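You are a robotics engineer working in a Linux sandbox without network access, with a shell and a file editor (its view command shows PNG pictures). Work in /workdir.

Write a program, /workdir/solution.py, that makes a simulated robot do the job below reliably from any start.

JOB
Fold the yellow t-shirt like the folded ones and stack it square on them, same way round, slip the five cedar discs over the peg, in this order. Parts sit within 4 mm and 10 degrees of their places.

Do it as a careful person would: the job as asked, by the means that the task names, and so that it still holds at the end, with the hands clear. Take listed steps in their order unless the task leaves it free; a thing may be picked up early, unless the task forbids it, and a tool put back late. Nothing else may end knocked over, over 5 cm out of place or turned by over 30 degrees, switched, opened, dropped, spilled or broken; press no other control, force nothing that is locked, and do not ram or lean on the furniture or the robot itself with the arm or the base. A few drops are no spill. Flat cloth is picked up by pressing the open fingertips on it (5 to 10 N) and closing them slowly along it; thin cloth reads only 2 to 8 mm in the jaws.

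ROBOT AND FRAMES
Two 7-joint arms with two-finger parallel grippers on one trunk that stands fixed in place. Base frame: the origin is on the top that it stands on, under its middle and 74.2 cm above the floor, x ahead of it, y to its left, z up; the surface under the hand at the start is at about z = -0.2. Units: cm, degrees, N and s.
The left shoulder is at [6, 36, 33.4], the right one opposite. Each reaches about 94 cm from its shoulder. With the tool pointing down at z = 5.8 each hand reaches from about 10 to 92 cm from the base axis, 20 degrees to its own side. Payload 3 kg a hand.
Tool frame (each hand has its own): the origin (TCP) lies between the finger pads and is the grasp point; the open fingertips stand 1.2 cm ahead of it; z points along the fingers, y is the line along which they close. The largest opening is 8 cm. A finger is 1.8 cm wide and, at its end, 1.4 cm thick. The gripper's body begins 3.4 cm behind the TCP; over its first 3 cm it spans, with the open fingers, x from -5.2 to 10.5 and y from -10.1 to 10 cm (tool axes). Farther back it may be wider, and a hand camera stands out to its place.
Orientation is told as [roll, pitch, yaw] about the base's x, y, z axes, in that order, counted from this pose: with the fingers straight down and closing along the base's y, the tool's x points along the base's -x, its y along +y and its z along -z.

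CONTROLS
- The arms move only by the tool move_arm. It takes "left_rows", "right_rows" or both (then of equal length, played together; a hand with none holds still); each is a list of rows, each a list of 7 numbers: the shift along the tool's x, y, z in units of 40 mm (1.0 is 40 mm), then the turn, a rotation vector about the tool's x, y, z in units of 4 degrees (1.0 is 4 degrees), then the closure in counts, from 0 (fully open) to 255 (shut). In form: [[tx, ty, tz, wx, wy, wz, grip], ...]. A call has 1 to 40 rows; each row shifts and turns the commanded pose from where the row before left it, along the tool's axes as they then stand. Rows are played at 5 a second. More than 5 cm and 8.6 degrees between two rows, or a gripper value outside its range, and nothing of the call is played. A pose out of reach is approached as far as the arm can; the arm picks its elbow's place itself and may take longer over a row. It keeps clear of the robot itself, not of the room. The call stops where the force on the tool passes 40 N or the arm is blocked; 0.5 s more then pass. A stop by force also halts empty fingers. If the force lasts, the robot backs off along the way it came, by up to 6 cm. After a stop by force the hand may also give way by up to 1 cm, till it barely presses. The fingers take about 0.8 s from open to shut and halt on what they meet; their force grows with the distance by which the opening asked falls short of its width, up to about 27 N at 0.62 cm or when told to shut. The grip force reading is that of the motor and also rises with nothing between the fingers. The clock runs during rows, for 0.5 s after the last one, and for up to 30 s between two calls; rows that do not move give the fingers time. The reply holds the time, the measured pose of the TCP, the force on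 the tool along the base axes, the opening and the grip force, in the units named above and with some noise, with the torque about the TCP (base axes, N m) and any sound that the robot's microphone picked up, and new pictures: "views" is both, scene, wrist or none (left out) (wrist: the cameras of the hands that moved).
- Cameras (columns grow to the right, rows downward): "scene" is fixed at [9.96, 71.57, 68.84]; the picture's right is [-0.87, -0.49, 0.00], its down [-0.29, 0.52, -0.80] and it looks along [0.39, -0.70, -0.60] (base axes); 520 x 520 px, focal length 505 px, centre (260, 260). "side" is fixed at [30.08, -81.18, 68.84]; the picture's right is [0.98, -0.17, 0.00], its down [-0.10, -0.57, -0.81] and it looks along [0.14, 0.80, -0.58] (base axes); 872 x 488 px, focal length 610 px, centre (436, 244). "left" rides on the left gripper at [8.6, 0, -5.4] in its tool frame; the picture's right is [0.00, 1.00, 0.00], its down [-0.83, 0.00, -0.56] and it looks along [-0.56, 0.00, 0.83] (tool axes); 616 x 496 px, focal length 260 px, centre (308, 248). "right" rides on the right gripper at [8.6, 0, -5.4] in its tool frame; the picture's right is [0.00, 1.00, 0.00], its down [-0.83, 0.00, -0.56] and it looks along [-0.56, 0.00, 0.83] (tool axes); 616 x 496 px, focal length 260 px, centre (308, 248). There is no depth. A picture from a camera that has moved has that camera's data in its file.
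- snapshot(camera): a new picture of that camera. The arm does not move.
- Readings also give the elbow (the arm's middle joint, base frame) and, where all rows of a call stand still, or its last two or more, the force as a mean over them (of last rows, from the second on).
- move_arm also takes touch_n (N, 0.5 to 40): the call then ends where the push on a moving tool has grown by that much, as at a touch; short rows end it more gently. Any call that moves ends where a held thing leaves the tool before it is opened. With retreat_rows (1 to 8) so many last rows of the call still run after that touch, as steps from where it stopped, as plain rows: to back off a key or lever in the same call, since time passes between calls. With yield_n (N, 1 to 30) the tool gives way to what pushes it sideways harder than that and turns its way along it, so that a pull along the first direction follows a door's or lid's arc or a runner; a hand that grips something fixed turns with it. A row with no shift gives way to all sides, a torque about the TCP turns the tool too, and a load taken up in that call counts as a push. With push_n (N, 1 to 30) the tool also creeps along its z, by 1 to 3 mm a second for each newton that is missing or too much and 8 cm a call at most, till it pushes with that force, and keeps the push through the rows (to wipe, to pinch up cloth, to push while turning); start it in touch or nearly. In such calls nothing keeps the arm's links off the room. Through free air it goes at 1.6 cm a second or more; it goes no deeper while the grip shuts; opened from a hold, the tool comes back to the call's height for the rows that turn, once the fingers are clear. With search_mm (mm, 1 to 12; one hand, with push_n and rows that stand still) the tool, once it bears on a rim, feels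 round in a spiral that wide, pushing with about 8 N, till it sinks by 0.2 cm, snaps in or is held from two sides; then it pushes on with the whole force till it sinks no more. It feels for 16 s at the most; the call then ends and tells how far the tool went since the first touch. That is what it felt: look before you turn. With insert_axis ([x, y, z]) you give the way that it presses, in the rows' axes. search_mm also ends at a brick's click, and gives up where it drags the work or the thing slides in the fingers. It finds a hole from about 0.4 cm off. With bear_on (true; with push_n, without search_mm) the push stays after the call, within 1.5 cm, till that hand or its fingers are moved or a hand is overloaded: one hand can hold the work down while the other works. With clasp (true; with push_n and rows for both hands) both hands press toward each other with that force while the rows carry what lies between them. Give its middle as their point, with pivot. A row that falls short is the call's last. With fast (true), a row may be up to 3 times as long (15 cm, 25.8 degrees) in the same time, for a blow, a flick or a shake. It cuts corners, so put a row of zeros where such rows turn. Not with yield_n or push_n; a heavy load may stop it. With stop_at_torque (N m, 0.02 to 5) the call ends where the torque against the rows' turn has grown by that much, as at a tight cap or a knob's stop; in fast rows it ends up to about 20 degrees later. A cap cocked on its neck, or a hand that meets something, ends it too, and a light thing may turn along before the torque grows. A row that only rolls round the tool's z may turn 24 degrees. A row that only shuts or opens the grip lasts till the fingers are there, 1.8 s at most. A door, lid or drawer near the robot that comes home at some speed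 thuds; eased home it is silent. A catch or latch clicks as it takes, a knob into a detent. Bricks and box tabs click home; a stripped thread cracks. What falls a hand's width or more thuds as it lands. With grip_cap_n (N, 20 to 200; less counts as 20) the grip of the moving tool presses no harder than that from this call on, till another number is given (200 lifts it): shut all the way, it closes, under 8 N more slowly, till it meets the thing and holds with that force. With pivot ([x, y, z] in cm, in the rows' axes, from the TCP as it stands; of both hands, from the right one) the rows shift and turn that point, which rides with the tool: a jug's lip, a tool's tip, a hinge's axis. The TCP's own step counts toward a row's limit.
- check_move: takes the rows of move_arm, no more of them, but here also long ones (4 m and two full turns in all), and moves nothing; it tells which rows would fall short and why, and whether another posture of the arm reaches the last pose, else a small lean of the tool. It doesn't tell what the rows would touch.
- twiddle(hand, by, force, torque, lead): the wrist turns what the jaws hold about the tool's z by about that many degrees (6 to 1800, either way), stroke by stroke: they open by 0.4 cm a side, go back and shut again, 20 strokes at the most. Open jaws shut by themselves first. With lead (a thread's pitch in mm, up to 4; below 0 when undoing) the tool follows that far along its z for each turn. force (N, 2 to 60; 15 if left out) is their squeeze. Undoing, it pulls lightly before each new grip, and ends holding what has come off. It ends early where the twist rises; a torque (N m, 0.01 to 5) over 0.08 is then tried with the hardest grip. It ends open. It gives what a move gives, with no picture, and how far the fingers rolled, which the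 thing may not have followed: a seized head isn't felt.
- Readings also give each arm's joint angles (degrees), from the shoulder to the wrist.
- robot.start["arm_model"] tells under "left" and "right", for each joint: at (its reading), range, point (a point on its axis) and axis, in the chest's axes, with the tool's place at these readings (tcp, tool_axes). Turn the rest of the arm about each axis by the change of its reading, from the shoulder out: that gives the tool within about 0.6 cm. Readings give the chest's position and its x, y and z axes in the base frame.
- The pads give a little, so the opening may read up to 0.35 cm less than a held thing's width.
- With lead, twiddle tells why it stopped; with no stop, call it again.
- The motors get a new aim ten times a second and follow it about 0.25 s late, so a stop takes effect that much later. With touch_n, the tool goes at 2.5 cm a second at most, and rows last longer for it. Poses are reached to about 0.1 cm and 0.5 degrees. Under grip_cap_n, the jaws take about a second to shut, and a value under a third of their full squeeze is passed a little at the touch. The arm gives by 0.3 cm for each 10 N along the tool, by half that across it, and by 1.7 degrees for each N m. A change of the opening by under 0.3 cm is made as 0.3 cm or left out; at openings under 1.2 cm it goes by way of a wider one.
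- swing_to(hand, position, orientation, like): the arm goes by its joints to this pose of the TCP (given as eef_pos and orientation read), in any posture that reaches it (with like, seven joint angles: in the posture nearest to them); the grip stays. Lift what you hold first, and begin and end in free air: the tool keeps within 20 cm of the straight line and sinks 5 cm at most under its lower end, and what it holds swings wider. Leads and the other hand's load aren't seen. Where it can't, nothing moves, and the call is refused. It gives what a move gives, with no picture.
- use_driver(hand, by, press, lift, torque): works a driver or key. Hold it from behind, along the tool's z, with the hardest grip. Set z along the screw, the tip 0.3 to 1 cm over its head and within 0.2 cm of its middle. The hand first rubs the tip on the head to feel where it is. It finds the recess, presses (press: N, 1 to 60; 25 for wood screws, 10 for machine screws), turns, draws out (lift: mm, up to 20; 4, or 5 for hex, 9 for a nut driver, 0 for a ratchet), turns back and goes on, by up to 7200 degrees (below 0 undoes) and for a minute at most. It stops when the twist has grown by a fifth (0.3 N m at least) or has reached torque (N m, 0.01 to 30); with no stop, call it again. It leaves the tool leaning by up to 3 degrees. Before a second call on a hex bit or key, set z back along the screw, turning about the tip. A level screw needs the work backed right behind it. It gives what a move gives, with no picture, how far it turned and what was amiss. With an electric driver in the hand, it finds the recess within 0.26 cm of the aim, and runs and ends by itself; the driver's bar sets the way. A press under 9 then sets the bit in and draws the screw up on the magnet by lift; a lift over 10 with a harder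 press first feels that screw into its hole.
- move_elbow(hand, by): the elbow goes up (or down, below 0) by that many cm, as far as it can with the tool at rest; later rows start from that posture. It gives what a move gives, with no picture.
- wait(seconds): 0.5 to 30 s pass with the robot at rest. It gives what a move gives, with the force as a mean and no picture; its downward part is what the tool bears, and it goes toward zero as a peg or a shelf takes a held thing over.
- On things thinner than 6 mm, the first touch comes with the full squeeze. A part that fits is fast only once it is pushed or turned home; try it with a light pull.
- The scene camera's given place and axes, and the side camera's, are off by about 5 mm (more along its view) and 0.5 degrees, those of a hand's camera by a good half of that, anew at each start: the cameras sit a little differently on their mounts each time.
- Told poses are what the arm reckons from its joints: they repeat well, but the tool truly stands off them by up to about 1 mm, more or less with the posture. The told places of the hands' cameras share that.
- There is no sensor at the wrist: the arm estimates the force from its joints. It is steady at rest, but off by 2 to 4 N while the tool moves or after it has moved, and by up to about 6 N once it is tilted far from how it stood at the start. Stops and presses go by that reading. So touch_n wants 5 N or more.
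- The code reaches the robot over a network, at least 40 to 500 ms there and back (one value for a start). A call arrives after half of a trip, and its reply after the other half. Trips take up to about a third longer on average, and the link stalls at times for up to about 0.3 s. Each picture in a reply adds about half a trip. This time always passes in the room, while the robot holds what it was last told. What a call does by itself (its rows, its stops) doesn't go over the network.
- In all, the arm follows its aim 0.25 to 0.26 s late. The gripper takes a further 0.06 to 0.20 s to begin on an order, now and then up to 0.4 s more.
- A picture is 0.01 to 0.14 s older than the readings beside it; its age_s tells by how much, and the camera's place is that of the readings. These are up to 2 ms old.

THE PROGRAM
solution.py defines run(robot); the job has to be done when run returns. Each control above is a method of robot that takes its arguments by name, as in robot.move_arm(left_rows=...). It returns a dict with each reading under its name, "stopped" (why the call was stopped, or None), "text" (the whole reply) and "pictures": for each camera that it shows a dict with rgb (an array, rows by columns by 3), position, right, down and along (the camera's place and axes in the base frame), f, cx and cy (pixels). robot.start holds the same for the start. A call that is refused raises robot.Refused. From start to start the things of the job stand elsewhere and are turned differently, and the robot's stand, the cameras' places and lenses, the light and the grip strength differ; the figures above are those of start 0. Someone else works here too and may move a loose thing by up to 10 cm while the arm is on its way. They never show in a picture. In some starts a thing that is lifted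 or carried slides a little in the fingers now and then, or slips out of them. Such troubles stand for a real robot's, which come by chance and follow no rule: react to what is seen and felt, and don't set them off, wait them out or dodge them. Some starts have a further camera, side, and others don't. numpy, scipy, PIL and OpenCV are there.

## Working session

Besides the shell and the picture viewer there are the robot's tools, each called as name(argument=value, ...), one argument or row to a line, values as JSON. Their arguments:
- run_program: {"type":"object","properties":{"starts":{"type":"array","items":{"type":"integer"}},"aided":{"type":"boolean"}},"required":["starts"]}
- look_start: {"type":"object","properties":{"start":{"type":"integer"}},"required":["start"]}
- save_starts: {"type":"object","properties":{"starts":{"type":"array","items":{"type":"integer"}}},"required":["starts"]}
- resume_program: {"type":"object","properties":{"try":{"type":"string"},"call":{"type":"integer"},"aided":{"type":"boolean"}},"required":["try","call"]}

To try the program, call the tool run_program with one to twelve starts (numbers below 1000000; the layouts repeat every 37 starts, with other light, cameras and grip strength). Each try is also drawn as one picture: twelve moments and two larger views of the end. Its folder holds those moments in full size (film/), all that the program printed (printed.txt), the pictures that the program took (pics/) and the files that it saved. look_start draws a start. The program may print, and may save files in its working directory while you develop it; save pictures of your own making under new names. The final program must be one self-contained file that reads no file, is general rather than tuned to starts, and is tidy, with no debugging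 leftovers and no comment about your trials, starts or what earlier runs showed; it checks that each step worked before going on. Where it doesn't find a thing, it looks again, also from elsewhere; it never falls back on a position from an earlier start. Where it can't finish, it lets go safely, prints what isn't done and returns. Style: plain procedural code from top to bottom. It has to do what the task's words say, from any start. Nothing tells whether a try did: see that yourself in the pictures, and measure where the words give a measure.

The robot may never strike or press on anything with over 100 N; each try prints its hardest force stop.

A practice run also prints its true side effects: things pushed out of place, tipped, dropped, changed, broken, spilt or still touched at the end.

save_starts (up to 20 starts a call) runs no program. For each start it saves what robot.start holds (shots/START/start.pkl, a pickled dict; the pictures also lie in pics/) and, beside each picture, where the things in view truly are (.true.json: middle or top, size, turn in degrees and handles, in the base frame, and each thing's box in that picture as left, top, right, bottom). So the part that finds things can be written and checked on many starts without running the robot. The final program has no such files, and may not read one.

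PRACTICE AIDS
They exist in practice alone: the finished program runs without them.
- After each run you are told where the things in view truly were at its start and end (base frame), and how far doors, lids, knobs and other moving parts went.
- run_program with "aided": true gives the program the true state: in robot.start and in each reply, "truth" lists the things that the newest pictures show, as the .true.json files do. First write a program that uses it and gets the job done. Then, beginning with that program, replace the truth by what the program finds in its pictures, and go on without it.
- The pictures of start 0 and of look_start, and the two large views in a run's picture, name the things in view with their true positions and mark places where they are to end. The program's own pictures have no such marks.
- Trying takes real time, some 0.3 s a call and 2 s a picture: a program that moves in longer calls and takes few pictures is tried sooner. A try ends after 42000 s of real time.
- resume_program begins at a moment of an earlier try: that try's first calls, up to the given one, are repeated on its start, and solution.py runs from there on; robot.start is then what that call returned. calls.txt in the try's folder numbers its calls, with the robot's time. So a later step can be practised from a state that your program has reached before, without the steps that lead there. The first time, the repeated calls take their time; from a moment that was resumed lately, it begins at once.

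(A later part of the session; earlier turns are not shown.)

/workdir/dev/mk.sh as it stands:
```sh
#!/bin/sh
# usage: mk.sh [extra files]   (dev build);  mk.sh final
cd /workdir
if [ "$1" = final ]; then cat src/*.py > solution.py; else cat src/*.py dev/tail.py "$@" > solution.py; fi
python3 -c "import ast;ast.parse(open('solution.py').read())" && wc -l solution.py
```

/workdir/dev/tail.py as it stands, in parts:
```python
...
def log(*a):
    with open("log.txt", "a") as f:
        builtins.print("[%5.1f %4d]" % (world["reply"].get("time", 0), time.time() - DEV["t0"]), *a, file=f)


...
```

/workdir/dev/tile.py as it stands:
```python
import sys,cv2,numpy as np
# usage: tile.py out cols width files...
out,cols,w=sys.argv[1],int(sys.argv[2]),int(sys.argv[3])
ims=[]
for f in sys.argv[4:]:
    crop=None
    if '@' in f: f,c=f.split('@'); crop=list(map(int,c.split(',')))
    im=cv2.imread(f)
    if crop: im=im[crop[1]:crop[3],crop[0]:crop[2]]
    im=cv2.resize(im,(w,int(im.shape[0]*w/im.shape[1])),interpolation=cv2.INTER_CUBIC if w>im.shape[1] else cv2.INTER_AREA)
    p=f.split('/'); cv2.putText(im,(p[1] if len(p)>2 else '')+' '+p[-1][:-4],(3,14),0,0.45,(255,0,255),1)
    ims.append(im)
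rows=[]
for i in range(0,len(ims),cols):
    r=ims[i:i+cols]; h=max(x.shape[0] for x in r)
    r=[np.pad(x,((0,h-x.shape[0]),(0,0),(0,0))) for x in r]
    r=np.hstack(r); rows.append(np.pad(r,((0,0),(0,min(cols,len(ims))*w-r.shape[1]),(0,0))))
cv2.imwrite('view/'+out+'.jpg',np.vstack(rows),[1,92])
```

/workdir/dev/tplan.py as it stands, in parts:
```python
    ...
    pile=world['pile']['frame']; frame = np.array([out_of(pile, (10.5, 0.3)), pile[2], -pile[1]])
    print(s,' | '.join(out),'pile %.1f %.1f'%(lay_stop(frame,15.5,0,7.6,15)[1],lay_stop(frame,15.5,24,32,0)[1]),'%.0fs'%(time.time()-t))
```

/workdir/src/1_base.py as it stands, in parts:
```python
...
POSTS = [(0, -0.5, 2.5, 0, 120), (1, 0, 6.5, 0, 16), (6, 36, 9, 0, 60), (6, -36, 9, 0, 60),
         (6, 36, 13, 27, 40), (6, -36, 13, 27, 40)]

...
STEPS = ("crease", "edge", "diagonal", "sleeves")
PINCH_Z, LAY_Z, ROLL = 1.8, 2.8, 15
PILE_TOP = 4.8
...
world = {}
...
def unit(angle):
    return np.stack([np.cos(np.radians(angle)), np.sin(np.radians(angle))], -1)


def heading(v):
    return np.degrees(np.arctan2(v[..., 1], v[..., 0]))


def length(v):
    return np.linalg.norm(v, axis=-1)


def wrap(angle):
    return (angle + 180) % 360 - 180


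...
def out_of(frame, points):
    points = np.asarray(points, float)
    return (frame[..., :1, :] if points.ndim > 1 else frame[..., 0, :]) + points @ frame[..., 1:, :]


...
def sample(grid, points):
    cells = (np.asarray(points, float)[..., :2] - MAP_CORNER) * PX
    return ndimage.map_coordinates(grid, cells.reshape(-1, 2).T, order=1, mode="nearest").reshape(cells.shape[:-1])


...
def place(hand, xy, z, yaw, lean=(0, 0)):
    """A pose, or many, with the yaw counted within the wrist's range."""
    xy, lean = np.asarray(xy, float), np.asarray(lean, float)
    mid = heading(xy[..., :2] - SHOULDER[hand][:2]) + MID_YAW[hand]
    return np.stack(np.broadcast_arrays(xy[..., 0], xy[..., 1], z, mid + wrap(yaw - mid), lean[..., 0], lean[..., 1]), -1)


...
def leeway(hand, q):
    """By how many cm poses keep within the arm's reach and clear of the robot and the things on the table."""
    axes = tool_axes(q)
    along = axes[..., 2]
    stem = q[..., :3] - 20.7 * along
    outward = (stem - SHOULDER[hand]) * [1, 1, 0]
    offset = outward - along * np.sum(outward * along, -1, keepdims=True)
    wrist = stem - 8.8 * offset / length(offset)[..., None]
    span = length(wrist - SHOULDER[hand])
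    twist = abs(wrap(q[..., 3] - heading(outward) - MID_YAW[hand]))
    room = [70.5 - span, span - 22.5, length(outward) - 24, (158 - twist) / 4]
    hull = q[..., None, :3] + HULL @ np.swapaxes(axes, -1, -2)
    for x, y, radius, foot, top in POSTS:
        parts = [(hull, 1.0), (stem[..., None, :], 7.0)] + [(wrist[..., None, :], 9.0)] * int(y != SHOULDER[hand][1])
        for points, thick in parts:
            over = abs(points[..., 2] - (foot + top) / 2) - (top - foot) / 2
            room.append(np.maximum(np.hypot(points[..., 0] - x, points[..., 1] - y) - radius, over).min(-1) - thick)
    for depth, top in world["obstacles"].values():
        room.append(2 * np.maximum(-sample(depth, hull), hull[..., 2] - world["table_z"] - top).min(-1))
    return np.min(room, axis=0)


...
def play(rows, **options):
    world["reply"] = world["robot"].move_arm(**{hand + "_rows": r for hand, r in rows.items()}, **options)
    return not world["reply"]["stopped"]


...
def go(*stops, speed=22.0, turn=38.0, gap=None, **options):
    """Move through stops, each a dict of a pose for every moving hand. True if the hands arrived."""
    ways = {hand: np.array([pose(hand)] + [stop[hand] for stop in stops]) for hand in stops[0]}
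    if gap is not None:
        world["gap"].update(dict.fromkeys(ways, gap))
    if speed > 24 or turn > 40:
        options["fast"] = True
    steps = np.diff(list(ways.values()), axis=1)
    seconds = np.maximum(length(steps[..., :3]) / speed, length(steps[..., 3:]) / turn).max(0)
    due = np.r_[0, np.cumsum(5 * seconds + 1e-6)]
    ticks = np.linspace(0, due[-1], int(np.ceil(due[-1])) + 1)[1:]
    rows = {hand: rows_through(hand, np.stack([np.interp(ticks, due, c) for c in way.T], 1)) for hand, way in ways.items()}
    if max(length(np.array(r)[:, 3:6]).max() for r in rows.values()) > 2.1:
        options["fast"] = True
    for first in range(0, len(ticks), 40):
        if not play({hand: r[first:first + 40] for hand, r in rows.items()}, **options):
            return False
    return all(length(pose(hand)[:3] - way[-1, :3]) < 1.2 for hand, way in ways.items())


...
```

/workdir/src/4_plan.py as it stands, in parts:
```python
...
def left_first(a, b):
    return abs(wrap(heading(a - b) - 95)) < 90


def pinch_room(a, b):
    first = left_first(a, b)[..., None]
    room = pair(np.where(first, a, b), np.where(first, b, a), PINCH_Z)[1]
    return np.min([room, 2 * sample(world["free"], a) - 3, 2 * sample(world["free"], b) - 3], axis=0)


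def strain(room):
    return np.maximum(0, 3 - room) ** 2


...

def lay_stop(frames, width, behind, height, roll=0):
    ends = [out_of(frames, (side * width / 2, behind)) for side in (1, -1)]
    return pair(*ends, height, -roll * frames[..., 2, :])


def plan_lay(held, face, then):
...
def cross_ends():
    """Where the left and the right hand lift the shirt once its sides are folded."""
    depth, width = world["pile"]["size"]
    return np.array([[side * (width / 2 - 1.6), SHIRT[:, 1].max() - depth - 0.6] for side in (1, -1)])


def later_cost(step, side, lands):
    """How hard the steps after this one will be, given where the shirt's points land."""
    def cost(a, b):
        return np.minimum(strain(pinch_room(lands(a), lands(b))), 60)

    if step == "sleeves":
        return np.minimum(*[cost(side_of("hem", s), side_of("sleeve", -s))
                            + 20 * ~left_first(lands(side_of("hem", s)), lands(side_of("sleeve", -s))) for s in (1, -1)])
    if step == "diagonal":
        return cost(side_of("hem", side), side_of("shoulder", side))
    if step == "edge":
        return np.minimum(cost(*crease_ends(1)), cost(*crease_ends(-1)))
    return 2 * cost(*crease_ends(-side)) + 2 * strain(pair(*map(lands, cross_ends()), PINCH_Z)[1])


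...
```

```bash
cd /workdir; cat > dev/ed.py <<'E'
import glob
def rep(old,new,n=1):
    hits=[f for f in glob.glob('/workdir/src/*.py')+['/workdir/dev/tail.py'] if old in open(f).read()]
    assert hits,('NOT FOUND',old[:80])
    tot=sum(open(f).read().count(old) for f in hits); assert n is None or tot==n,('COUNT',tot,old[:80])
    for f in hits:
        s=open(f).read(); open(f,'w').write(s.replace(old,new))
def fn(name,new):
    "replace a whole top-level function"
    for f in glob.glob('/workdir/src/*.py'):
        s=open(f).read(); i=s.find('\ndef %s('%name)
        if i>=0:
            j=s.find('\n\n\n',i+1); j=len(s)-1 if j<0 else j
            open(f,'w').write(s[:i+1]+new.strip('\n')+s[j:] if new else s[:i-2]+s[j:]); return
    raise Exception('no fn '+name)
E
python3 - <<'E'
import sys; sys.path.insert(0,'/workdir/dev'); from ed import *
fn('pair','''
def pair(left, right, height, rolls=(0,)):
    """Both hands' poses at two points, with the cameras outward and the wrists leaning apart, and their leeway.

    rolls are further leans across the hands' line, to choose from."""
    line, width = heading(left - right), length(left - right)
    stop, room = {}, [(115 - abs(wrap(line - 90))) / 6, width - 11]
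    leans = [(lean, least, roll) for roll in rolls for lean, least in ((10, 22), (20, 0), (0, 28), (-12, 38))]
    for hand, point, outward in (("left", left, line), ("right", right, line + 180)):
        poses = np.array([place(hand, point, world["table_z"] + height, outward + 180, roll + lean * unit(outward))
                          for lean, _, roll in leans])
        rooms = np.minimum(leeway(hand, poses), [width - least for _, least, _ in leans])
        best = np.argmax(np.minimum(rooms, 3), axis=0)[None]
        stop[hand] = np.take_along_axis(poses, best[..., None], 0)[0]
        room.append(np.take_along_axis(rooms, best, 0)[0])
    return stop, np.min(room, axis=0)
''')
fn('pinch_room','''
def pinch_room(a, b, either_way=True):
    first = np.expand_dims(left_first(a, b) | (not either_way), -1)
    room = pair(np.where(first, a, b), np.where(first, b, a), PINCH_Z)[1]
    return np.min([room, 2 * sample(world["free"], a) - 3, 2 * sample(world["free"], b) - 3], axis=0)
''')
fn('lay_stop','''
def lay_stop(frames, width, behind, height, roll=0):
    ends = [out_of(frames, (side * width / 2, behind)) for side in (1, -1)]
    return pair(*ends, height, [-r * frames[..., 2, :] for r in (roll, ROLL - roll, -ROLL)])
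''')
rep('2 * strain(pair(*map(lands, cross_ends()), PINCH_Z)[1])','3 * strain(pinch_room(*map(lands, cross_ends()), False))')
rep('(6, 36, 13, 27, 40), (6, -36, 13, 27, 40)','(6, 36, 12, 27, 40), (6, -36, 12, 27, 40)')
rep('(stem[..., None, :], 7.0)] + [(wrist[..., None, :], 9.0)]','(stem[..., None, :], 5.0)] + [(wrist[..., None, :], 8.0)]')
rep('length(outward) - 24','length(outward) - 21')
rep('1.8, 2.8, 15','1.8, 2.8, 18')
rep('''        if not play({hand: r[first''','''        if not play({hand: r[first''')
rep('''    if speed > 24 or turn > 40:
        options["fast"] = True
''','')
rep('''    if max(length(np.array(r)[:, 3:6]).max() for r in rows.values()) > 2.1:''','''    if any(length(row[:3]) > 1.22 or length(row[3:6]) > 2.1 for r in rows.values() for row in r):''')
E
sed -i 's/7.6,15/7.6,18/' dev/tplan.py; python3 dev/tplan.py 0 9 13 14 17 24 29 33 35; dev/mk.sh
```

```text
0 d   0 [-10 -49] h130 FN r+3 | d   0 [ 15 -41] h100 NF r+3 | e   0 [-18 -37] h90 FN r+3 | e   0 [ 17 -38] h100 NF r+3 | c   0 [-14 -41] h90 FN r+3 | c   0 [ 17 -44] h90 NF r+3 pile 3.1 4.5 5s
9 d   0 [-10 -46] h80 FN r+3 | d   4 [ -8 -38] h110 FN r+3 | e   3 [-14 -40] h80 FN r+0 | e   0 [ 17 -42] h80 NF r+3 | c  62 [ -6 -37] h70 FN r-6 | c  16 [ 19 -31] h90 NF r+3 pile 4.5 4.5 3s
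13 d   0 [-12 -47] h90 FN r+3 | d   0 [-11 -46] h110 FN r+3 | e   0 [-18 -49] h100 FN r+3 | e   0 [ 17 -41] h100 NF r+3 | c   8 [ -6 -43] h80 FN r+0 | c   0 [ 17 -45] h90 NF r+3 pile 4.5 2.0 4s
14 d   2 [-16 -42] h70 FN r+3 | d  17 [-20 -36] h130 FN r+3 | e  18 [-12 -40] h80 FN r+0 | e   4 [ 19 -43] h70 NF r+3 | c 147 [ -4 -35] h70 FN r-3 | c  60 [ 19 -40] h70 NF r+0 pile 4.5 3.6 3s
17 d   0 [-12 -46] h80 FN r+3 | d   6 [ -8 -45] h110 FN r+3 | e  11 [-12 -46] h80 FN r+0 | e   1 [ 19 -44] h80 NF r+3 | c  99 [ -4 -40] h70 FN r-3 | c  21 [ 19 -31] h90 NF r+0 pile 4.5 4.5 3s
24 d   0 [-10 -45] h90 FN r+3 | d  16 [ 15 -33] h80 NF r+3 | e   2 [-16 -38] h90 FN r+3 | e   1 [ 14 -30] h90 NF r+3 | c  47 [-10 -31] h70 FN r-9 | c  20 [ 11 -31] h80 NF r+3 pile 4.4 4.5 5s
29 d   0 [ -5 -46] h100 FN r+3 | d   2 [ -6 -59] h150 FN r+3 | e  18 [-10 -57] h140 FN r+3 | e   0 [  1 -26] h130 NF r+3 | c  31 [ -7 -41] h110 FN r+3 | c  24 [ 11 -24] h100 NF r-6 pile 4.5 4.5 4s
33 d   0 [ -9 -49] h130 FN r+3 | d   0 [ 15 -43] h90 NF r+3 | e   0 [-16 -38] h90 FN r+3 | e   0 [ 17 -42] h90 NF r+3 | c   0 [-14 -41] h90 FN r+3 | c   0 [ 15 -44] h90 NF r+3 pile 3.2 4.5 5s
35 d   0 [-12 -45] h110 FN r+3 | d   0 [ 15 -42] h100 NF r+3 | e   0 [-18 -38] h100 FN r+3 | e   0 [ 17 -42] h100 NF r+3 | c   0 [-20 -37] h90 FN r+3 | c   0 [ 11 -47] h80 NF r+3 pile 4.5 4.5 5s
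1000 solution.py
```

run_program(
  starts=[395,370,377,379,384,394,383,403],
  aided=true,
)

```text
start 395: the program ran to its end; ended at 180 s after 78 calls; force stops 0; side effects: none; picture: runs/010_start395/film.png
truly, at the start (base frame, cm): yellow t-shirt middle [52.3, -33.7, 2.3], its own corners (two of the hem, then the upper outer ends) [[49.7, -35.9, 0.1], [52.4, -35.6, -0.6], [60.8, -39.7, -0.7], [46.3, -25.3, -0.6]], the middle of its top edge [55.8, -30.6, -0.6], 21% lying open; cedar disc middle [21.9, -1.6, 0.8], turned 113.0 degrees; cedar disc middle [22.9, 5.2, 0.8], turned 92.0 degrees; cedar disc middle [22.6, 11.8, 0.8], turned 92.0 degrees; cedar disc middle [19.1, 18.1, 0.7], turned -18.0 degrees; cedar disc middle [22.1, 25.0, 0.8], turned 92.0 degrees; folded green t-shirt middle [50.0, 17.9, 3.2], turned 93.0 degrees; folded blue t-shirt middle [50.0, 18.7, 1.0], turned 91.0 degrees; washing board middle [45.9, 18.2, 4.0], turned 92.0 degrees; orange towel middle [55.7, 45.5, 1.7], its own corners [[55.7, 53.5, -0.3], [46.0, 43.2, 0.7], [64.9, 40.8, -0.5], [52.1, 51.4, 4.6]], 24% lying open
truly, at the end (base frame, cm): yellow t-shirt middle [49.6, 18.6, 5.3], its own corners (two of the hem, then the upper outer ends) [[43.7, 10.7, 4.4], [46.5, 27.6, 4.2], [43.3, 20.6, 4.6], [41.3, 12.9, 4.8]], the middle of its top edge [37.3, 21.3, 3.7], 35% lying open; cedar disc middle [21.9, -1.6, 0.8], turned 113.0 degrees; cedar disc middle [22.9, 5.2, 0.8], turned 92.0 degrees; cedar disc middle [22.6, 11.8, 0.8], turned 92.0 degrees; cedar disc middle [19.1, 18.1, 0.7], turned -18.0 degrees; cedar disc middle [22.1, 25.0, 0.8], turned 92.0 degrees; folded green t-shirt middle [50.0, 17.9, 3.2], turned 93.0 degrees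; folded blue t-shirt middle [50.0, 18.7, 1.0], turned 91.0 degrees; washing board middle [45.9, 18.2, 4.0], turned 92.0 degrees; orange towel middle [55.7, 45.5, 1.7], its own corners [[55.7, 53.5, -0.3], [46.0, 43.2, 0.7], [64.9, 40.8, -0.5], [52.1, 51.4, 4.6]], 24% lying open

start 370: the program ran to its end; ended at 263 s after 105 calls; force stops 1, the hardest at 42 N; side effects: none; picture: runs/010_start370/film.png
truly, at the start (base frame, cm): yellow t-shirt middle [41.6, -52.9, 3.0], its own corners (two of the hem, then the upper outer ends) [[38.4, -54.0, 0.8], [40.9, -54.7, 0.1], [47.3, -61.6, 0.0], [39.1, -42.9, 0.1]], the middle of its top edge [46.0, -51.3, 0.1], 21% lying open; cedar disc middle [11.9, -19.7, 1.3], turned 84.0 degrees; cedar disc middle [10.3, -9.7, 1.5], turned 96.0 degrees; cedar disc middle [9.6, -3.1, 1.5], turned 96.0 degrees; cedar disc middle [8.9, 3.5, 1.5], turned 96.0 degrees; cedar disc middle [4.3, 12.6, 1.2], turned 67.0 degrees; folded green t-shirt middle [36.6, 4.6, 3.8], turned 97.0 degrees; folded blue t-shirt middle [36.6, 5.5, 1.7], turned 94.0 degrees; washing board middle [32.4, 4.7, 4.7], turned 96.0 degrees
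truly, at the end (base frame, cm): yellow t-shirt middle [36.9, -37.5, 1.3], its own corners (two of the hem, then the upper outer ends) [[38.4, -25.7, 0.3], [44.2, -13.1, 0.1], [37.7, -32.5, 0.0], [41.1, -47.6, 2.0]], the middle of its top edge [37.9, -55.8, 1.0], 41% lying open; cedar disc middle [11.9, -19.7, 1.3], turned 84.0 degrees; cedar disc middle [10.3, -9.7, 1.5], turned 96.0 degrees; cedar disc middle [9.6, -3.1, 1.5], turned 96.0 degrees; cedar disc middle [8.9, 3.5, 1.5], turned 96.0 degrees; cedar disc middle [4.3, 12.6, 1.2], turned 67.0 degrees; folded green t-shirt middle [36.6, 4.6, 3.8], turned 97.0 degrees; folded blue t-shirt middle [36.6, 5.5, 1.7], turned 94.0 degrees; washing board middle [32.4, 4.7, 4.7], turned 96.0 degrees; orange towel middle [40.6, 32.5, 2.4], its own corners [[40.1, 40.6, 0.4], [31.0, 29.7, 1.4], [50.1, 28.4, 0.2], [36.6, 38.2, 5.3]], 24% lying open

start 377: the program ran to its end; ended at 225 s after 97 calls; force stops 0; side effects: none; picture: runs/010_start377/film.png
truly, at the start (base frame, cm): yellow t-shirt middle [50.1, -53.5, 2.8], its own corners (two of the hem, then the upper outer ends) [[47.2, -55.2, 0.5], [49.9, -55.4, -0.2], [57.6, -60.7, -0.2], [45.5, -44.2, -0.1]], the middle of its top edge [54.1, -50.9, -0.1], 22% lying open; cedar disc middle [22.8, -15.9, 1.3], turned -98.0 degrees; cedar disc middle [22.8, -10.5, 1.3], turned 87.0 degrees; cedar disc middle [23.6, -5.4, 1.3], turned -100.0 degrees; cedar disc middle [23.5, 2.7, 1.3], turned 87.0 degrees; cedar disc middle [25.5, 8.4, 1.3], turned 163.0 degrees; folded green t-shirt middle [51.0, -0.4, 3.6], turned 88.0 degrees; folded blue t-shirt middle [51.1, 0.4, 1.5], turned 86.0 degrees; washing board middle [46.9, 0.3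, 4.5], turned 87.0 degrees; orange towel middle [59.2, 26.5, 2.2], its own corners [[60.0, 34.5, 0.2], [49.4, 25.2, 1.2], [68.0, 21.0, 0.0], [56.2, 32.7, 5.1]], 24% lying open; cedar board middle [23.1, -3.9, 0.1], turned 87.0 degrees
truly, at the end (base frame, cm): yellow t-shirt middle [46.3, -38.3, 1.2], its own corners (two of the hem, then the upper outer ends) [[53.6, -47.3, -0.1], [45.1, -61.3, 0.3], [57.9, -32.6, 0.9], [41.2, -23.9, -0.2]], the middle of its top edge [56.6, -24.3, 0.1], 44% lying open; cedar disc middle [22.8, -15.9, 1.3], turned -98.0 degrees; cedar disc middle [22.8, -10.5, 1.3], turned 87.0 degrees; cedar disc middle [23.6, -5.4, 1.3], turned -100.0 degrees; cedar disc middle [23.5, 2.7, 1.3], turned 87.0 degrees; cedar disc middle [25.5, 8.4, 1.3], turned 163.0 degrees; folded green t-shirt middle [51.0, -0.4, 3.6], turned 88.0 degrees; folded blue t-shirt middle [51.1, 0.4, 1.5], turned 86.0 degrees; washing board middle [46.9, 0.3, 4.5], turned 87.0 degrees; orange towel middle [59.2, 26.5, 2.2], its own corners [[60.0, 34.5, 0.2], [49.4, 25.2, 1.2], [68.0, 21.0, 0.0], [56.2, 32.7, 5.1]], 24% lying open

start 379: the program ran to its end; ended at 205 s after 78 calls; force stops 0; side effects: none; picture: runs/010_start379/film.png
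truly, at the start (base frame, cm): yellow t-shirt middle [54.6, -35.2, 2.2], its own corners (two of the hem, then the upper outer ends) [[51.3, -36.0, 0.0], [53.8, -36.9, -0.7], [59.5, -44.3, -0.8], [53.0, -24.9, -0.7]], the middle of its top edge [59.2, -33.9, -0.7], 21% lying open; cedar disc middle [24.7, 12.8, 0.5], turned 154.0 degrees; cedar disc middle [29.9, 19.2, 0.7], turned 40.0 degrees; cedar disc middle [29.4, 25.5, 0.7], turned 85.0 degrees; cedar disc middle [31.7, 12.4, 0.5], turned 76.0 degrees; cedar disc middle [27.2, 40.5, 0.5], turned 129.0 degrees; orange towel middle [66.5, 52.3, 1.6], its own corners [[67.6, 60.3, -0.4], [56.5, 51.4, 0.6], [75.0, 46.4, -0.6], [63.7, 58.7, 4.5]], 24% lying open; folded green t-shirt middle [57.0, 25.8, 3.1], turned 85.0 degrees; folded blue t-shirt middle [57.1, 26.6, 0.9], turned 83.0 degrees; washing board middle [52.9, 26.7, 3.9], turned 84.0 degrees; cedar board middle [29.4, 25.5, -0.5], turned 85.0 degrees
truly, at the end (base frame, cm): yellow t-shirt middle [57.5, 24.8, 5.4], its own corners (two of the hem, then the upper outer ends) [[49.5, 16.8, 3.5], [51.5, 33.5, 4.9], [53.6, 26.1, 5.6], [50.4, 19.5, 5.8]], the middle of its top edge [46.7, 28.2, 4.4], 31% lying open; cedar disc middle [24.7, 12.8, 0.5], turned 154.0 degrees; cedar disc middle [29.9, 19.2, 0.7], turned 40.0 degrees; cedar disc middle [29.4, 25.5, 0.7], turned 85.0 degrees; cedar disc middle [31.7, 12.4, 0.5], turned 76.0 degrees; cedar disc middle [27.2, 40.5, 0.5], turned 129.0 degrees; folded green t-shirt middle [57.0, 25.8, 3.1], turned 85.0 degrees; folded blue t-shirt middle [57.1, 26.6, 0.9], turned 83.0 degrees; washing board middle [52.9, 26.7, 3.9], turned 84.0 degrees; orange towel middle [66.5, 52.3, 1.6], its own corners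 [[67.6, 60.3, -0.4], [56.5, 51.4, 0.6], [75.0, 46.4, -0.6], [63.7, 58.7, 4.5]], 24% lying open

start 384: the program ran to its end; ended at 155 s after 76 calls; force stops 0; side effects: none; picture: runs/010_start384/film.png
truly, at the start (base frame, cm): yellow t-shirt middle [23.5, -66.8, 2.6], its own corners (two of the hem, then the upper outer ends) [[20.1, -67.3, 0.4], [22.5, -68.5, -0.3], [27.6, -76.4, -0.3], [22.7, -56.5, -0.2]], the middle of its top edge [28.1, -66.0, -0.2], 21% lying open; cedar disc middle [6.8, -15.3, 1.2], turned -178.0 degrees; cedar disc middle [8.1, -9.3, 1.2], turned -166.0 degrees; cedar disc middle [11.4, -4.3, 1.2], turned 76.0 degrees; cedar disc middle [13.0, 2.1, 1.2], turned 76.0 degrees; cedar disc middle [12.7, 7.8, 1.2], turned 160.0 degrees; folded green t-shirt middle [39.4, -6.2, 3.5], turned 77.0 degrees; folded blue t-shirt middle [39.7, -5.4, 1.4], turned 74.0 degrees; washing board middle [35.5, -4.7, 4.4], turned 76.0 degrees; orange towel middle [52.7, 18.6, 2.1], its own corners [[55.0, 26.4, 0.1], [42.7, 19.2, 1.1], [60.2, 11.6, -0.1], [50.9, 25.3, 4.9]], 24% lying open
truly, at the end (base frame, cm): yellow t-shirt middle [25.9, -45.8, 1.0], its own corners (two of the hem, then the upper outer ends) [[33.5, -25.6, -0.2], [29.5, -40.6, 2.5], [16.8, -63.5, 0.1], [27.7, -30.7, -0.2]], the middle of its top edge [28.6, -42.5, 3.0], 32% lying open; cedar disc middle [6.8, -15.3, 1.2], turned -178.0 degrees; cedar disc middle [8.1, -9.3, 1.2], turned -166.0 degrees; cedar disc middle [11.4, -4.3, 1.2], turned 76.0 degrees; cedar disc middle [13.0, 2.1, 1.2], turned 76.0 degrees; cedar disc middle [12.7, 7.8, 1.2], turned 160.0 degrees; folded green t-shirt middle [39.4, -6.2, 3.5], turned 77.0 degrees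; folded blue t-shirt middle [39.7, -5.4, 1.4], turned 74.0 degrees; washing board middle [35.5, -4.7, 4.4], turned 76.0 degrees; orange towel middle [52.7, 18.6, 2.1], its own corners [[55.0, 26.4, 0.1], [42.7, 19.2, 1.1], [60.2, 11.6, -0.1], [50.9, 25.3, 4.9]], 24% lying open

start 394: the program ran to its end; ended at 215 s after 92 calls; force stops 0; side effects: none; picture: runs/010_start394/film.png
truly, at the start (base frame, cm): yellow t-shirt middle [39.7, -71.0, 2.6], its own corners (two of the hem, then the upper outer ends) [[36.4, -71.6, 0.3], [38.8, -72.7, -0.4], [44.1, -80.4, -0.4], [38.7, -60.7, -0.3]], the middle of its top edge [44.3, -70.0, -0.3], 22% lying open; cedar disc middle [20.4, -20.0, 1.1], turned 75.0 degrees; cedar disc middle [22.1, -13.6, 1.1], turned 75.0 degrees; cedar disc middle [20.2, -5.6, 0.8], turned 142.0 degrees; cedar disc middle [25.5, -0.8, 1.1], turned 75.0 degrees; cedar disc middle [27.6, 9.2, 0.9], turned 88.0 degrees; folded green t-shirt middle [51.8, -9.5, 3.4], turned 76.0 degrees; folded blue t-shirt middle [52.1, -8.7, 1.3], turned 74.0 degrees; washing board middle [47.9, -7.9, 4.3], turned 75.0 degrees; orange towel middle [65.4, 15.2, 2.0], its own corners [[67.8, 22.9, 0.0], [55.4, 15.9, 1.0], [72.8, 8.0, -0.2], [63.7, 21.9, 4.9]], 24% lying open; cedar board middle [23.8, -7.2, -0.1], turned 75.0 degrees
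truly, at the end (base frame, cm): yellow t-shirt middle [35.0, -46.5, 0.9], its own corners (two of the hem, then the upper outer ends) [[41.0, -71.2, 0.0], [36.5, -46.0, 0.0], [41.7, -34.7, -0.4], [37.2, -48.5, -0.4]], the middle of its top edge [25.2, -32.0, -0.3], 38% lying open; cedar disc middle [20.4, -20.0, 1.1], turned 75.0 degrees; cedar disc middle [22.1, -13.6, 1.1], turned 75.0 degrees; cedar disc middle [20.2, -5.6, 0.8], turned 142.0 degrees; cedar disc middle [25.5, -0.8, 1.1], turned 75.0 degrees; cedar disc middle [27.6, 9.2, 0.9], turned 88.0 degrees; folded green t-shirt middle [51.8, -9.5, 3.4], turned 76.0 degrees; folded blue t-shirt middle [52.1, -8.7, 1.3], turned 74.0 degrees; washing board middle [47.9, -7.9, 4.3], turned 75.0 degrees; orange towel middle [65.4, 15.2, 2.0], its own corners [[67.8, 22.9, 0.0], [55.4, 15.9, 1.0], [72.8, 8.0, -0.2], [63.7, 21.9, 4.9]], 24% lying open

start 383: the program ran to its end; ended at 226 s after 100 calls; force stops 0; side effects: none; picture: runs/010_start383/film.png
truly, at the start (base frame, cm): yellow t-shirt middle [47.6, -37.5, 2.9], its own corners (two of the hem, then the upper outer ends) [[44.2, -37.5, 0.7], [46.4, -39.0, 0.0], [50.2, -47.6, 0.0], [48.5, -27.2, 0.1]], the middle of its top edge [52.3, -37.4, 0.1], 21% lying open; cedar disc middle [24.3, -1.5, 1.3], turned -147.0 degrees; cedar disc middle [20.6, 5.4, 1.5], turned 93.0 degrees; cedar disc middle [17.6, 12.4, 1.5], turned 120.0 degrees; cedar disc middle [19.9, 18.6, 1.5], turned 93.0 degrees; cedar disc middle [17.6, 25.3, 1.5], turned -133.0 degrees; folded green t-shirt middle [47.5, 18.5, 3.8], turned 94.0 degrees; folded blue t-shirt middle [47.6, 19.4, 1.7], turned 92.0 degrees; washing board middle [43.4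, 18.8, 4.7], turned 93.0 degrees; orange towel middle [52.8, 46.2, 2.4], its own corners [[52.7, 54.3, 0.4], [43.1, 43.8, 1.4], [62.1, 41.7, 0.2], [49.1, 52.1, 5.2]], 24% lying open; cedar board middle [20.2, 12.0, 0.3], turned 93.0 degrees
truly, at the end (base frame, cm): yellow t-shirt middle [50.8, -22.6, 0.7], its own corners (two of the hem, then the upper outer ends) [[41.3, -28.3, 0.7], [56.1, -46.8, 0.4], [32.6, -33.8, 0.3], [58.8, 2.2, 1.0]], the middle of its top edge [42.0, -9.4, 0.3], 60% lying open; cedar disc middle [24.3, -1.5, 1.3], turned -147.0 degrees; cedar disc middle [20.6, 5.4, 1.5], turned 93.0 degrees; cedar disc middle [17.6, 12.4, 1.5], turned 120.0 degrees; cedar disc middle [19.9, 18.6, 1.5], turned 93.0 degrees; cedar disc middle [17.6, 25.3, 1.5], turned -133.0 degrees; folded green t-shirt middle [47.5, 18.5, 3.8], turned 94.0 degrees; folded blue t-shirt middle [47.6, 19.4, 1.7], turned 92.0 degrees; washing board middle [43.4, 18.8, 4.7], turned 93.0 degrees; orange towel middle [52.8, 46.2, 2.4], its own corners [[52.7, 54.3, 0.4], [43.1, 43.8, 1.4], [62.1, 41.7, 0.2], [49.1, 52.1, 5.2]], 24% lying open

start 403: the program ran to its end; ended at 198 s after 91 calls; force stops 0; side effects: none; picture: runs/010_start403/film.png
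truly, at the start (base frame, cm): yellow t-shirt middle [58.4, -26.4, 2.9], its own corners (two of the hem, then the upper outer ends) [[55.3, -27.6, 0.7], [57.8, -28.2, 0.0], [64.5, -34.8, 0.0], [55.4, -16.4, 0.0]], the middle of its top edge [62.7, -24.5, 0.0], 21% lying open; cedar disc middle [29.1, 6.8, 1.5], turned 94.0 degrees; cedar disc middle [25.1, 13.3, 1.2], turned 57.0 degrees; cedar disc middle [26.6, 22.5, 1.5], turned 117.0 degrees; cedar disc middle [25.3, 29.4, 1.5], turned 72.0 degrees; cedar disc middle [28.3, 35.7, 1.5], turned 11.0 degrees; folded green t-shirt middle [55.5, 26.7, 3.8], turned 95.0 degrees; folded blue t-shirt middle [55.5, 27.6, 1.7], turned 92.0 degrees; washing board middle [51.4, 27.0, 4.7], turned 94.0 degrees; orange towel middle [60.5, 54.5, 2.4], its own corners [[60.3, 62.5, 0.4], [50.8, 52.0, 1.3], [69.8, 50.0, 0.2], [56.7, 60.3, 5.2]], 24% lying open
truly, at the end (base frame, cm): yellow t-shirt middle [51.8, -18.3, 0.6], its own corners (two of the hem, then the upper outer ends) [[60.0, -10.6, 1.3], [30.6, -2.2, 2.0], [62.9, 1.1, 0.4], [56.9, -45.8, 0.7]], the middle of its top edge [67.2, -23.4, 0.8], 61% lying open; cedar disc middle [29.1, 6.8, 1.5], turned 94.0 degrees; cedar disc middle [25.1, 13.3, 1.2], turned 57.0 degrees; cedar disc middle [26.6, 22.5, 1.5], turned 117.0 degrees; cedar disc middle [25.3, 29.4, 1.5], turned 72.0 degrees; cedar disc middle [28.3, 35.7, 1.5], turned 11.0 degrees; folded green t-shirt middle [55.5, 26.7, 3.8], turned 95.0 degrees; folded blue t-shirt middle [55.5, 27.6, 1.7], turned 92.0 degrees; washing board middle [51.4, 27.0, 4.7], turned 94.0 degrees; orange towel middle [60.5, 54.5, 2.4], its own corners [[60.3, 62.5, 0.4], [50.8, 52.0, 1.3], [69.8, 50.0, 0.2], [56.7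, 60.3, 5.2]], 24% lying open
```

```bash
cd /workdir
for s in 395 379 384; do echo == $s; cut -c1-230 runs/010_start$s/log.txt; done; python3 dev/tile.py a 4 470 runs/010_start395/o*.png runs/010_start379/o*.png
```

```text
== 395
[  3.6    5] look o01 area 293 whole (0.21, 9.3)
[ 13.9   13] survey True z -0.68 [50.1, 18.1] 4.0 [22.0, 18.4] work [48.7, -24.3] 2.0 {'centre': [50.0, 17.9, 3.2], 'yaw': 93.0} [-0.8, 8.8]
[ 16.4   16] look o02 area 304 whole (0.21, np.float64(10.0))
[ 22.5   82]    pinch True [('right', 0.36, 25.8, np.float64(1.37))]
[ 32.3  233]    trail_out None
[ 34.5  236] look o03 area 632 whole (0.44, np.float64(4.6))
[ 34.5  237]    tips cost -11 lay 0 run 32/29
[ 42.7  296]    pinch True [('left', 0.26, 27.8, np.float64(1.56)), ('right', 0.36, 32.0, np.float64(1.57))]
[ 49.3  448]    remark: ["stopped in row 11 (right hand): the force on the tool changed by as much as was asked; the commanded pose now lies on the row's line, as far along as the tool got"]  [0.26, 0.34]
[ 49.3  448]    stretched to 48.3 of 50.1 [[1.5, -4.1, 1.0], [-0.4, 4.4, -0.3]]
[ 58.4  551] look o04 area 1022 whole (0.69, np.float64(2.8))
[ 58.4  553]    diagonal cost 92 lay 0 run 32/29
[ 68.8  625]    pinch True [('left', 0.32, 30.1, np.float64(1.41)), ('right', 0.32, 30.8, np.float64(1.47))]
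[ 72.9  712]    stretched to 47.6 of 47.6 [[1.4, -2.5, -1.7], [0.2, 2.7, -0.3]]
[ 82.2  828] look o05 area 1000 whole (0.68, np.float64(2.7))
[ 82.2  829]    edge cost 48 lay 0 run 41/38
[ 93.5  924]    pinch True [('left', 0.27, 32.0, np.float64(1.55)), ('right', 0.31, 26.3, np.float64(1.48))]
[ 98.0 1003]    stretched to 34.8 of 34.8 [[2.8, -0.9, 0.8], [-0.1, 1.7, -1.0]]
[106.8 1117] look o06 area 1306 whole (0.87, np.float64(2.5))
[106.8 1119]    crease cost 0 lay 0 run 36/33
[117.2 1182]    pinch True [('left', 0.36, 24.8, np.float64(1.51)), ('right', 0.24, 23.2, np.float64(1.53))]
[129.3 1330] look o07 area 1117 whole (0.75, np.float64(2.8))
[138.9 1413]    pinch True [('left', 0.34, 27.2, np.float64(1.41)), ('right', 0.37, 28.6, np.float64(1.44))]
[147.6 1516]    fold_second_side 62.90962415344406
[150.2 1519] look o08 area 747 whole (0.51, np.float64(3.6))
[164.2 1662]    pinch True [('left', 0.27, 22.7, np.float64(1.63)), ('right', 0.2, 23.0, np.float64(1.36))]
[177.3 1904]    stack_on_pile True
[179.6 1907] look o09 area 489 whole (0.35, np.float64(9.2))
== 379
[  4.4    6] look o01 area 303 whole (0.21, 9.2)
[ 15.9   16] survey True z -0.77 [57.3, 25.1] -4.5 [21.9, 18.3] work [49.7, -16.4] -6.5 {'centre': [57.0, 25.8, 3.1], 'yaw': 85.0} [-0.9, 8.7]
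[ 18.4   19] look o02 area 312 whole (0.21, np.float64(10.0))
[ 26.3   93]    pinch True [('right', 0.33, 24.2, np.float64(1.37))]
[ 37.1  276]    trail_out None
[ 39.4  279] look o03 area 550 whole (0.38, np.float64(6.3))
[ 39.4  280]    tips cost -14 lay 0 run 32/29
[ 47.9  344]    pinch True [('left', 0.33, 23.7, np.float64(1.56)), ('right', 0.4, 23.9, np.float64(1.31))]
[ 53.7  484]    remark: ["stopped in row 11 (left hand): the force on the tool changed by as much as was asked; the commanded pose now lies on the row's line, as far along as the tool got"]  [0.33, 0.36]
[ 53.7  484]    stretched to 49.2 of 50.1 [[0.5, -3.2, -2.1], [-0.9, 3.0, 0.1]]
[ 64.1  618] look o04 area 1010 whole (0.68, np.float64(3.9))
[ 64.1  620]    diagonal cost 99 lay 0 run 32/29
[ 80.2  789]    pinch True [('left', 0.63, 2.7, np.float64(1.46)), ('right', 0.36, 21.5, np.float64(1.43))]
[ 84.7  862]    stretched to 47.5 of 47.6 [[0.6, 1.5, -1.8], [-0.3, 1.4, 0.0]]
[ 95.8 1006] look o05 area 931 whole (0.63, np.float64(2.4))
[ 95.8 1008]    edge cost 45 lay 0 run 40/37
[111.5 1181]    pinch True [('left', 0.2, 23.8, np.float64(1.52)), ('right', 0.66, 11.1, np.float64(1.37))]
[117.5 1271]    stretched to 34.7 of 34.8 [[0.2, 0.2, 0.1], [-1.0, 0.9, 0.1]]
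[126.8 1384] look o06 area 1081 whole (0.72, np.float64(3.8))
[126.8 1386]    crease cost 0 lay 0 run 36/33
[138.8 1451]    pinch True [('left', 0.33, 24.4, np.float64(1.58)), ('right', 0.33, 24.3, np.float64(1.49))]
[151.8 1575] look o07 area 1101 whole (0.74, np.float64(2.7))
[161.3 1650]    pinch True [('left', 0.33, 23.8, np.float64(1.52)), ('right', 0.26, 23.7, np.float64(1.51))]
[169.1 1772]    fold_second_side 15.440049353016601
[172.6 1776] look o08 area 752 whole (0.51, np.float64(3.1))
[188.6 1958]    pinch True [('left', 0.63, 4.7, np.float64(1.6)), ('right', 0.2, 23.4, np.float64(1.73))]
[201.4 2156]    stack_on_pile True
[203.5 2159] look o09 area 441 whole (0.31, np.float64(8.9))
== 384
[  5.1    7] look o01 area 318 whole (0.21, 9.6)
[ 14.6   15] survey True z 0.79 [39.3, -6.3] -13.5 [21.3, 17.7] work [25.8, -46.4] -14.5 {'centre': [39.4, -6.2, 3.5], 'yaw': 77.0} [-0.4, 9.2]
[ 17.6   19] look o02 area 307 whole (0.21, np.float64(8.8))
[ 25.2  109]    pinch True [('right', 0.29, 17.6, np.float64(0.7))]
[ 37.7  301]    trail_out None
[ 39.6  304] look o03 area 422 whole (0.31, np.float64(3.9))
[ 39.6  305]    tips cost -8 lay 0 run 32/29
[ 56.5  583]    pinch False [('left', 0.0, 4.3, np.float64(0.39)), ('right', 0.27, 17.0, np.float64(0.52))]
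[ 59.9  664]    give_up_hold False
[ 61.3  667]    GO FAILED {'left': ([46.0, 26.0, 34.0, -60.0, 0.0, 0.0], [33.4, -27.3, 16.0, -110.9, 3.6, 9.4], 16.3, [33.7, 22.7, 44.5]), 'right': ([31.3, -47.8, 42.3, -14.5, 23.4, -6.1], [18.8, -66.0, 17.3, 69.3, -3.5, -9.5], 8.
[ 64.9  672] look o04 area 430 whole (0.32, np.float64(3.9))
[ 64.9  672]    tips cost -8 lay 0 run 32/29
[ 77.1  827]    pinch False [('left', 0.0, 8.5, np.float64(0.4)), ('right', 0.0, 16.0, np.float64(0.51))]
[ 80.3  898]    give_up_hold False
[ 82.1  901]    GO FAILED {'left': ([46.0, 26.0, 34.0, -60.0, 0.0, 0.0], [32.7, -26.6, 16.4, -107.8, 3.1, 9.8], 16.3, [33.4, 23.3, 45.8]), 'right': ([31.3, -47.8, 42.3, -14.5, 23.4, -6.1], [19.9, -66.3, 17.3, 72.3, -2.8, -9.6], 8.
[ 85.6  905] look o05 area 430 whole (0.31, np.float64(3.8))
[ 95.3 1014]    pinch False [('right', 0.0, 15.2, np.float64(0.42))]
[ 98.4 1078]    give_up_hold False
[101.0 1081] look o06 area 429 whole (0.31, np.float64(3.9))
[101.0 1081]    tips cost -7 lay 0 run 32/29
[108.1 1123]    pinch False [('left', 0.0, 15.8, np.float64(0.86)), ('right', 0.0, 16.1, np.float64(1.19))]
[110.4 1155]    give_up_hold False
[113.2 1158] look o07 area 431 whole (0.32, np.float64(3.8))
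[113.2 1159]    tips cost -7 lay 0 run 32/29
[121.9 1212]    pinch False [('left', 0.0, 15.9, np.float64(0.96)), ('right', 0.0, 15.7, np.float64(1.15))]
[124.9 1249]    give_up_hold False
[127.8 1252] look o08 area 432 whole (0.32, np.float64(3.8))
[134.7 1301]    pinch False [('right', 0.0, 14.7, np.float64(1.24))]
[136.9 1340]    give_up_hold False
[140.2 1344] look o09 area 432 whole (0.32, np.float64(3.8))
[140.2 1345]    tips cost -6 lay 0 run 32/29
[148.7 1393]    pinch False [('left', 0.0, 15.5, np.float64(0.5)), ('right', 0.0, 16.0, np.float64(1.4))]
[151.9 1427]    give_up_hold False
```

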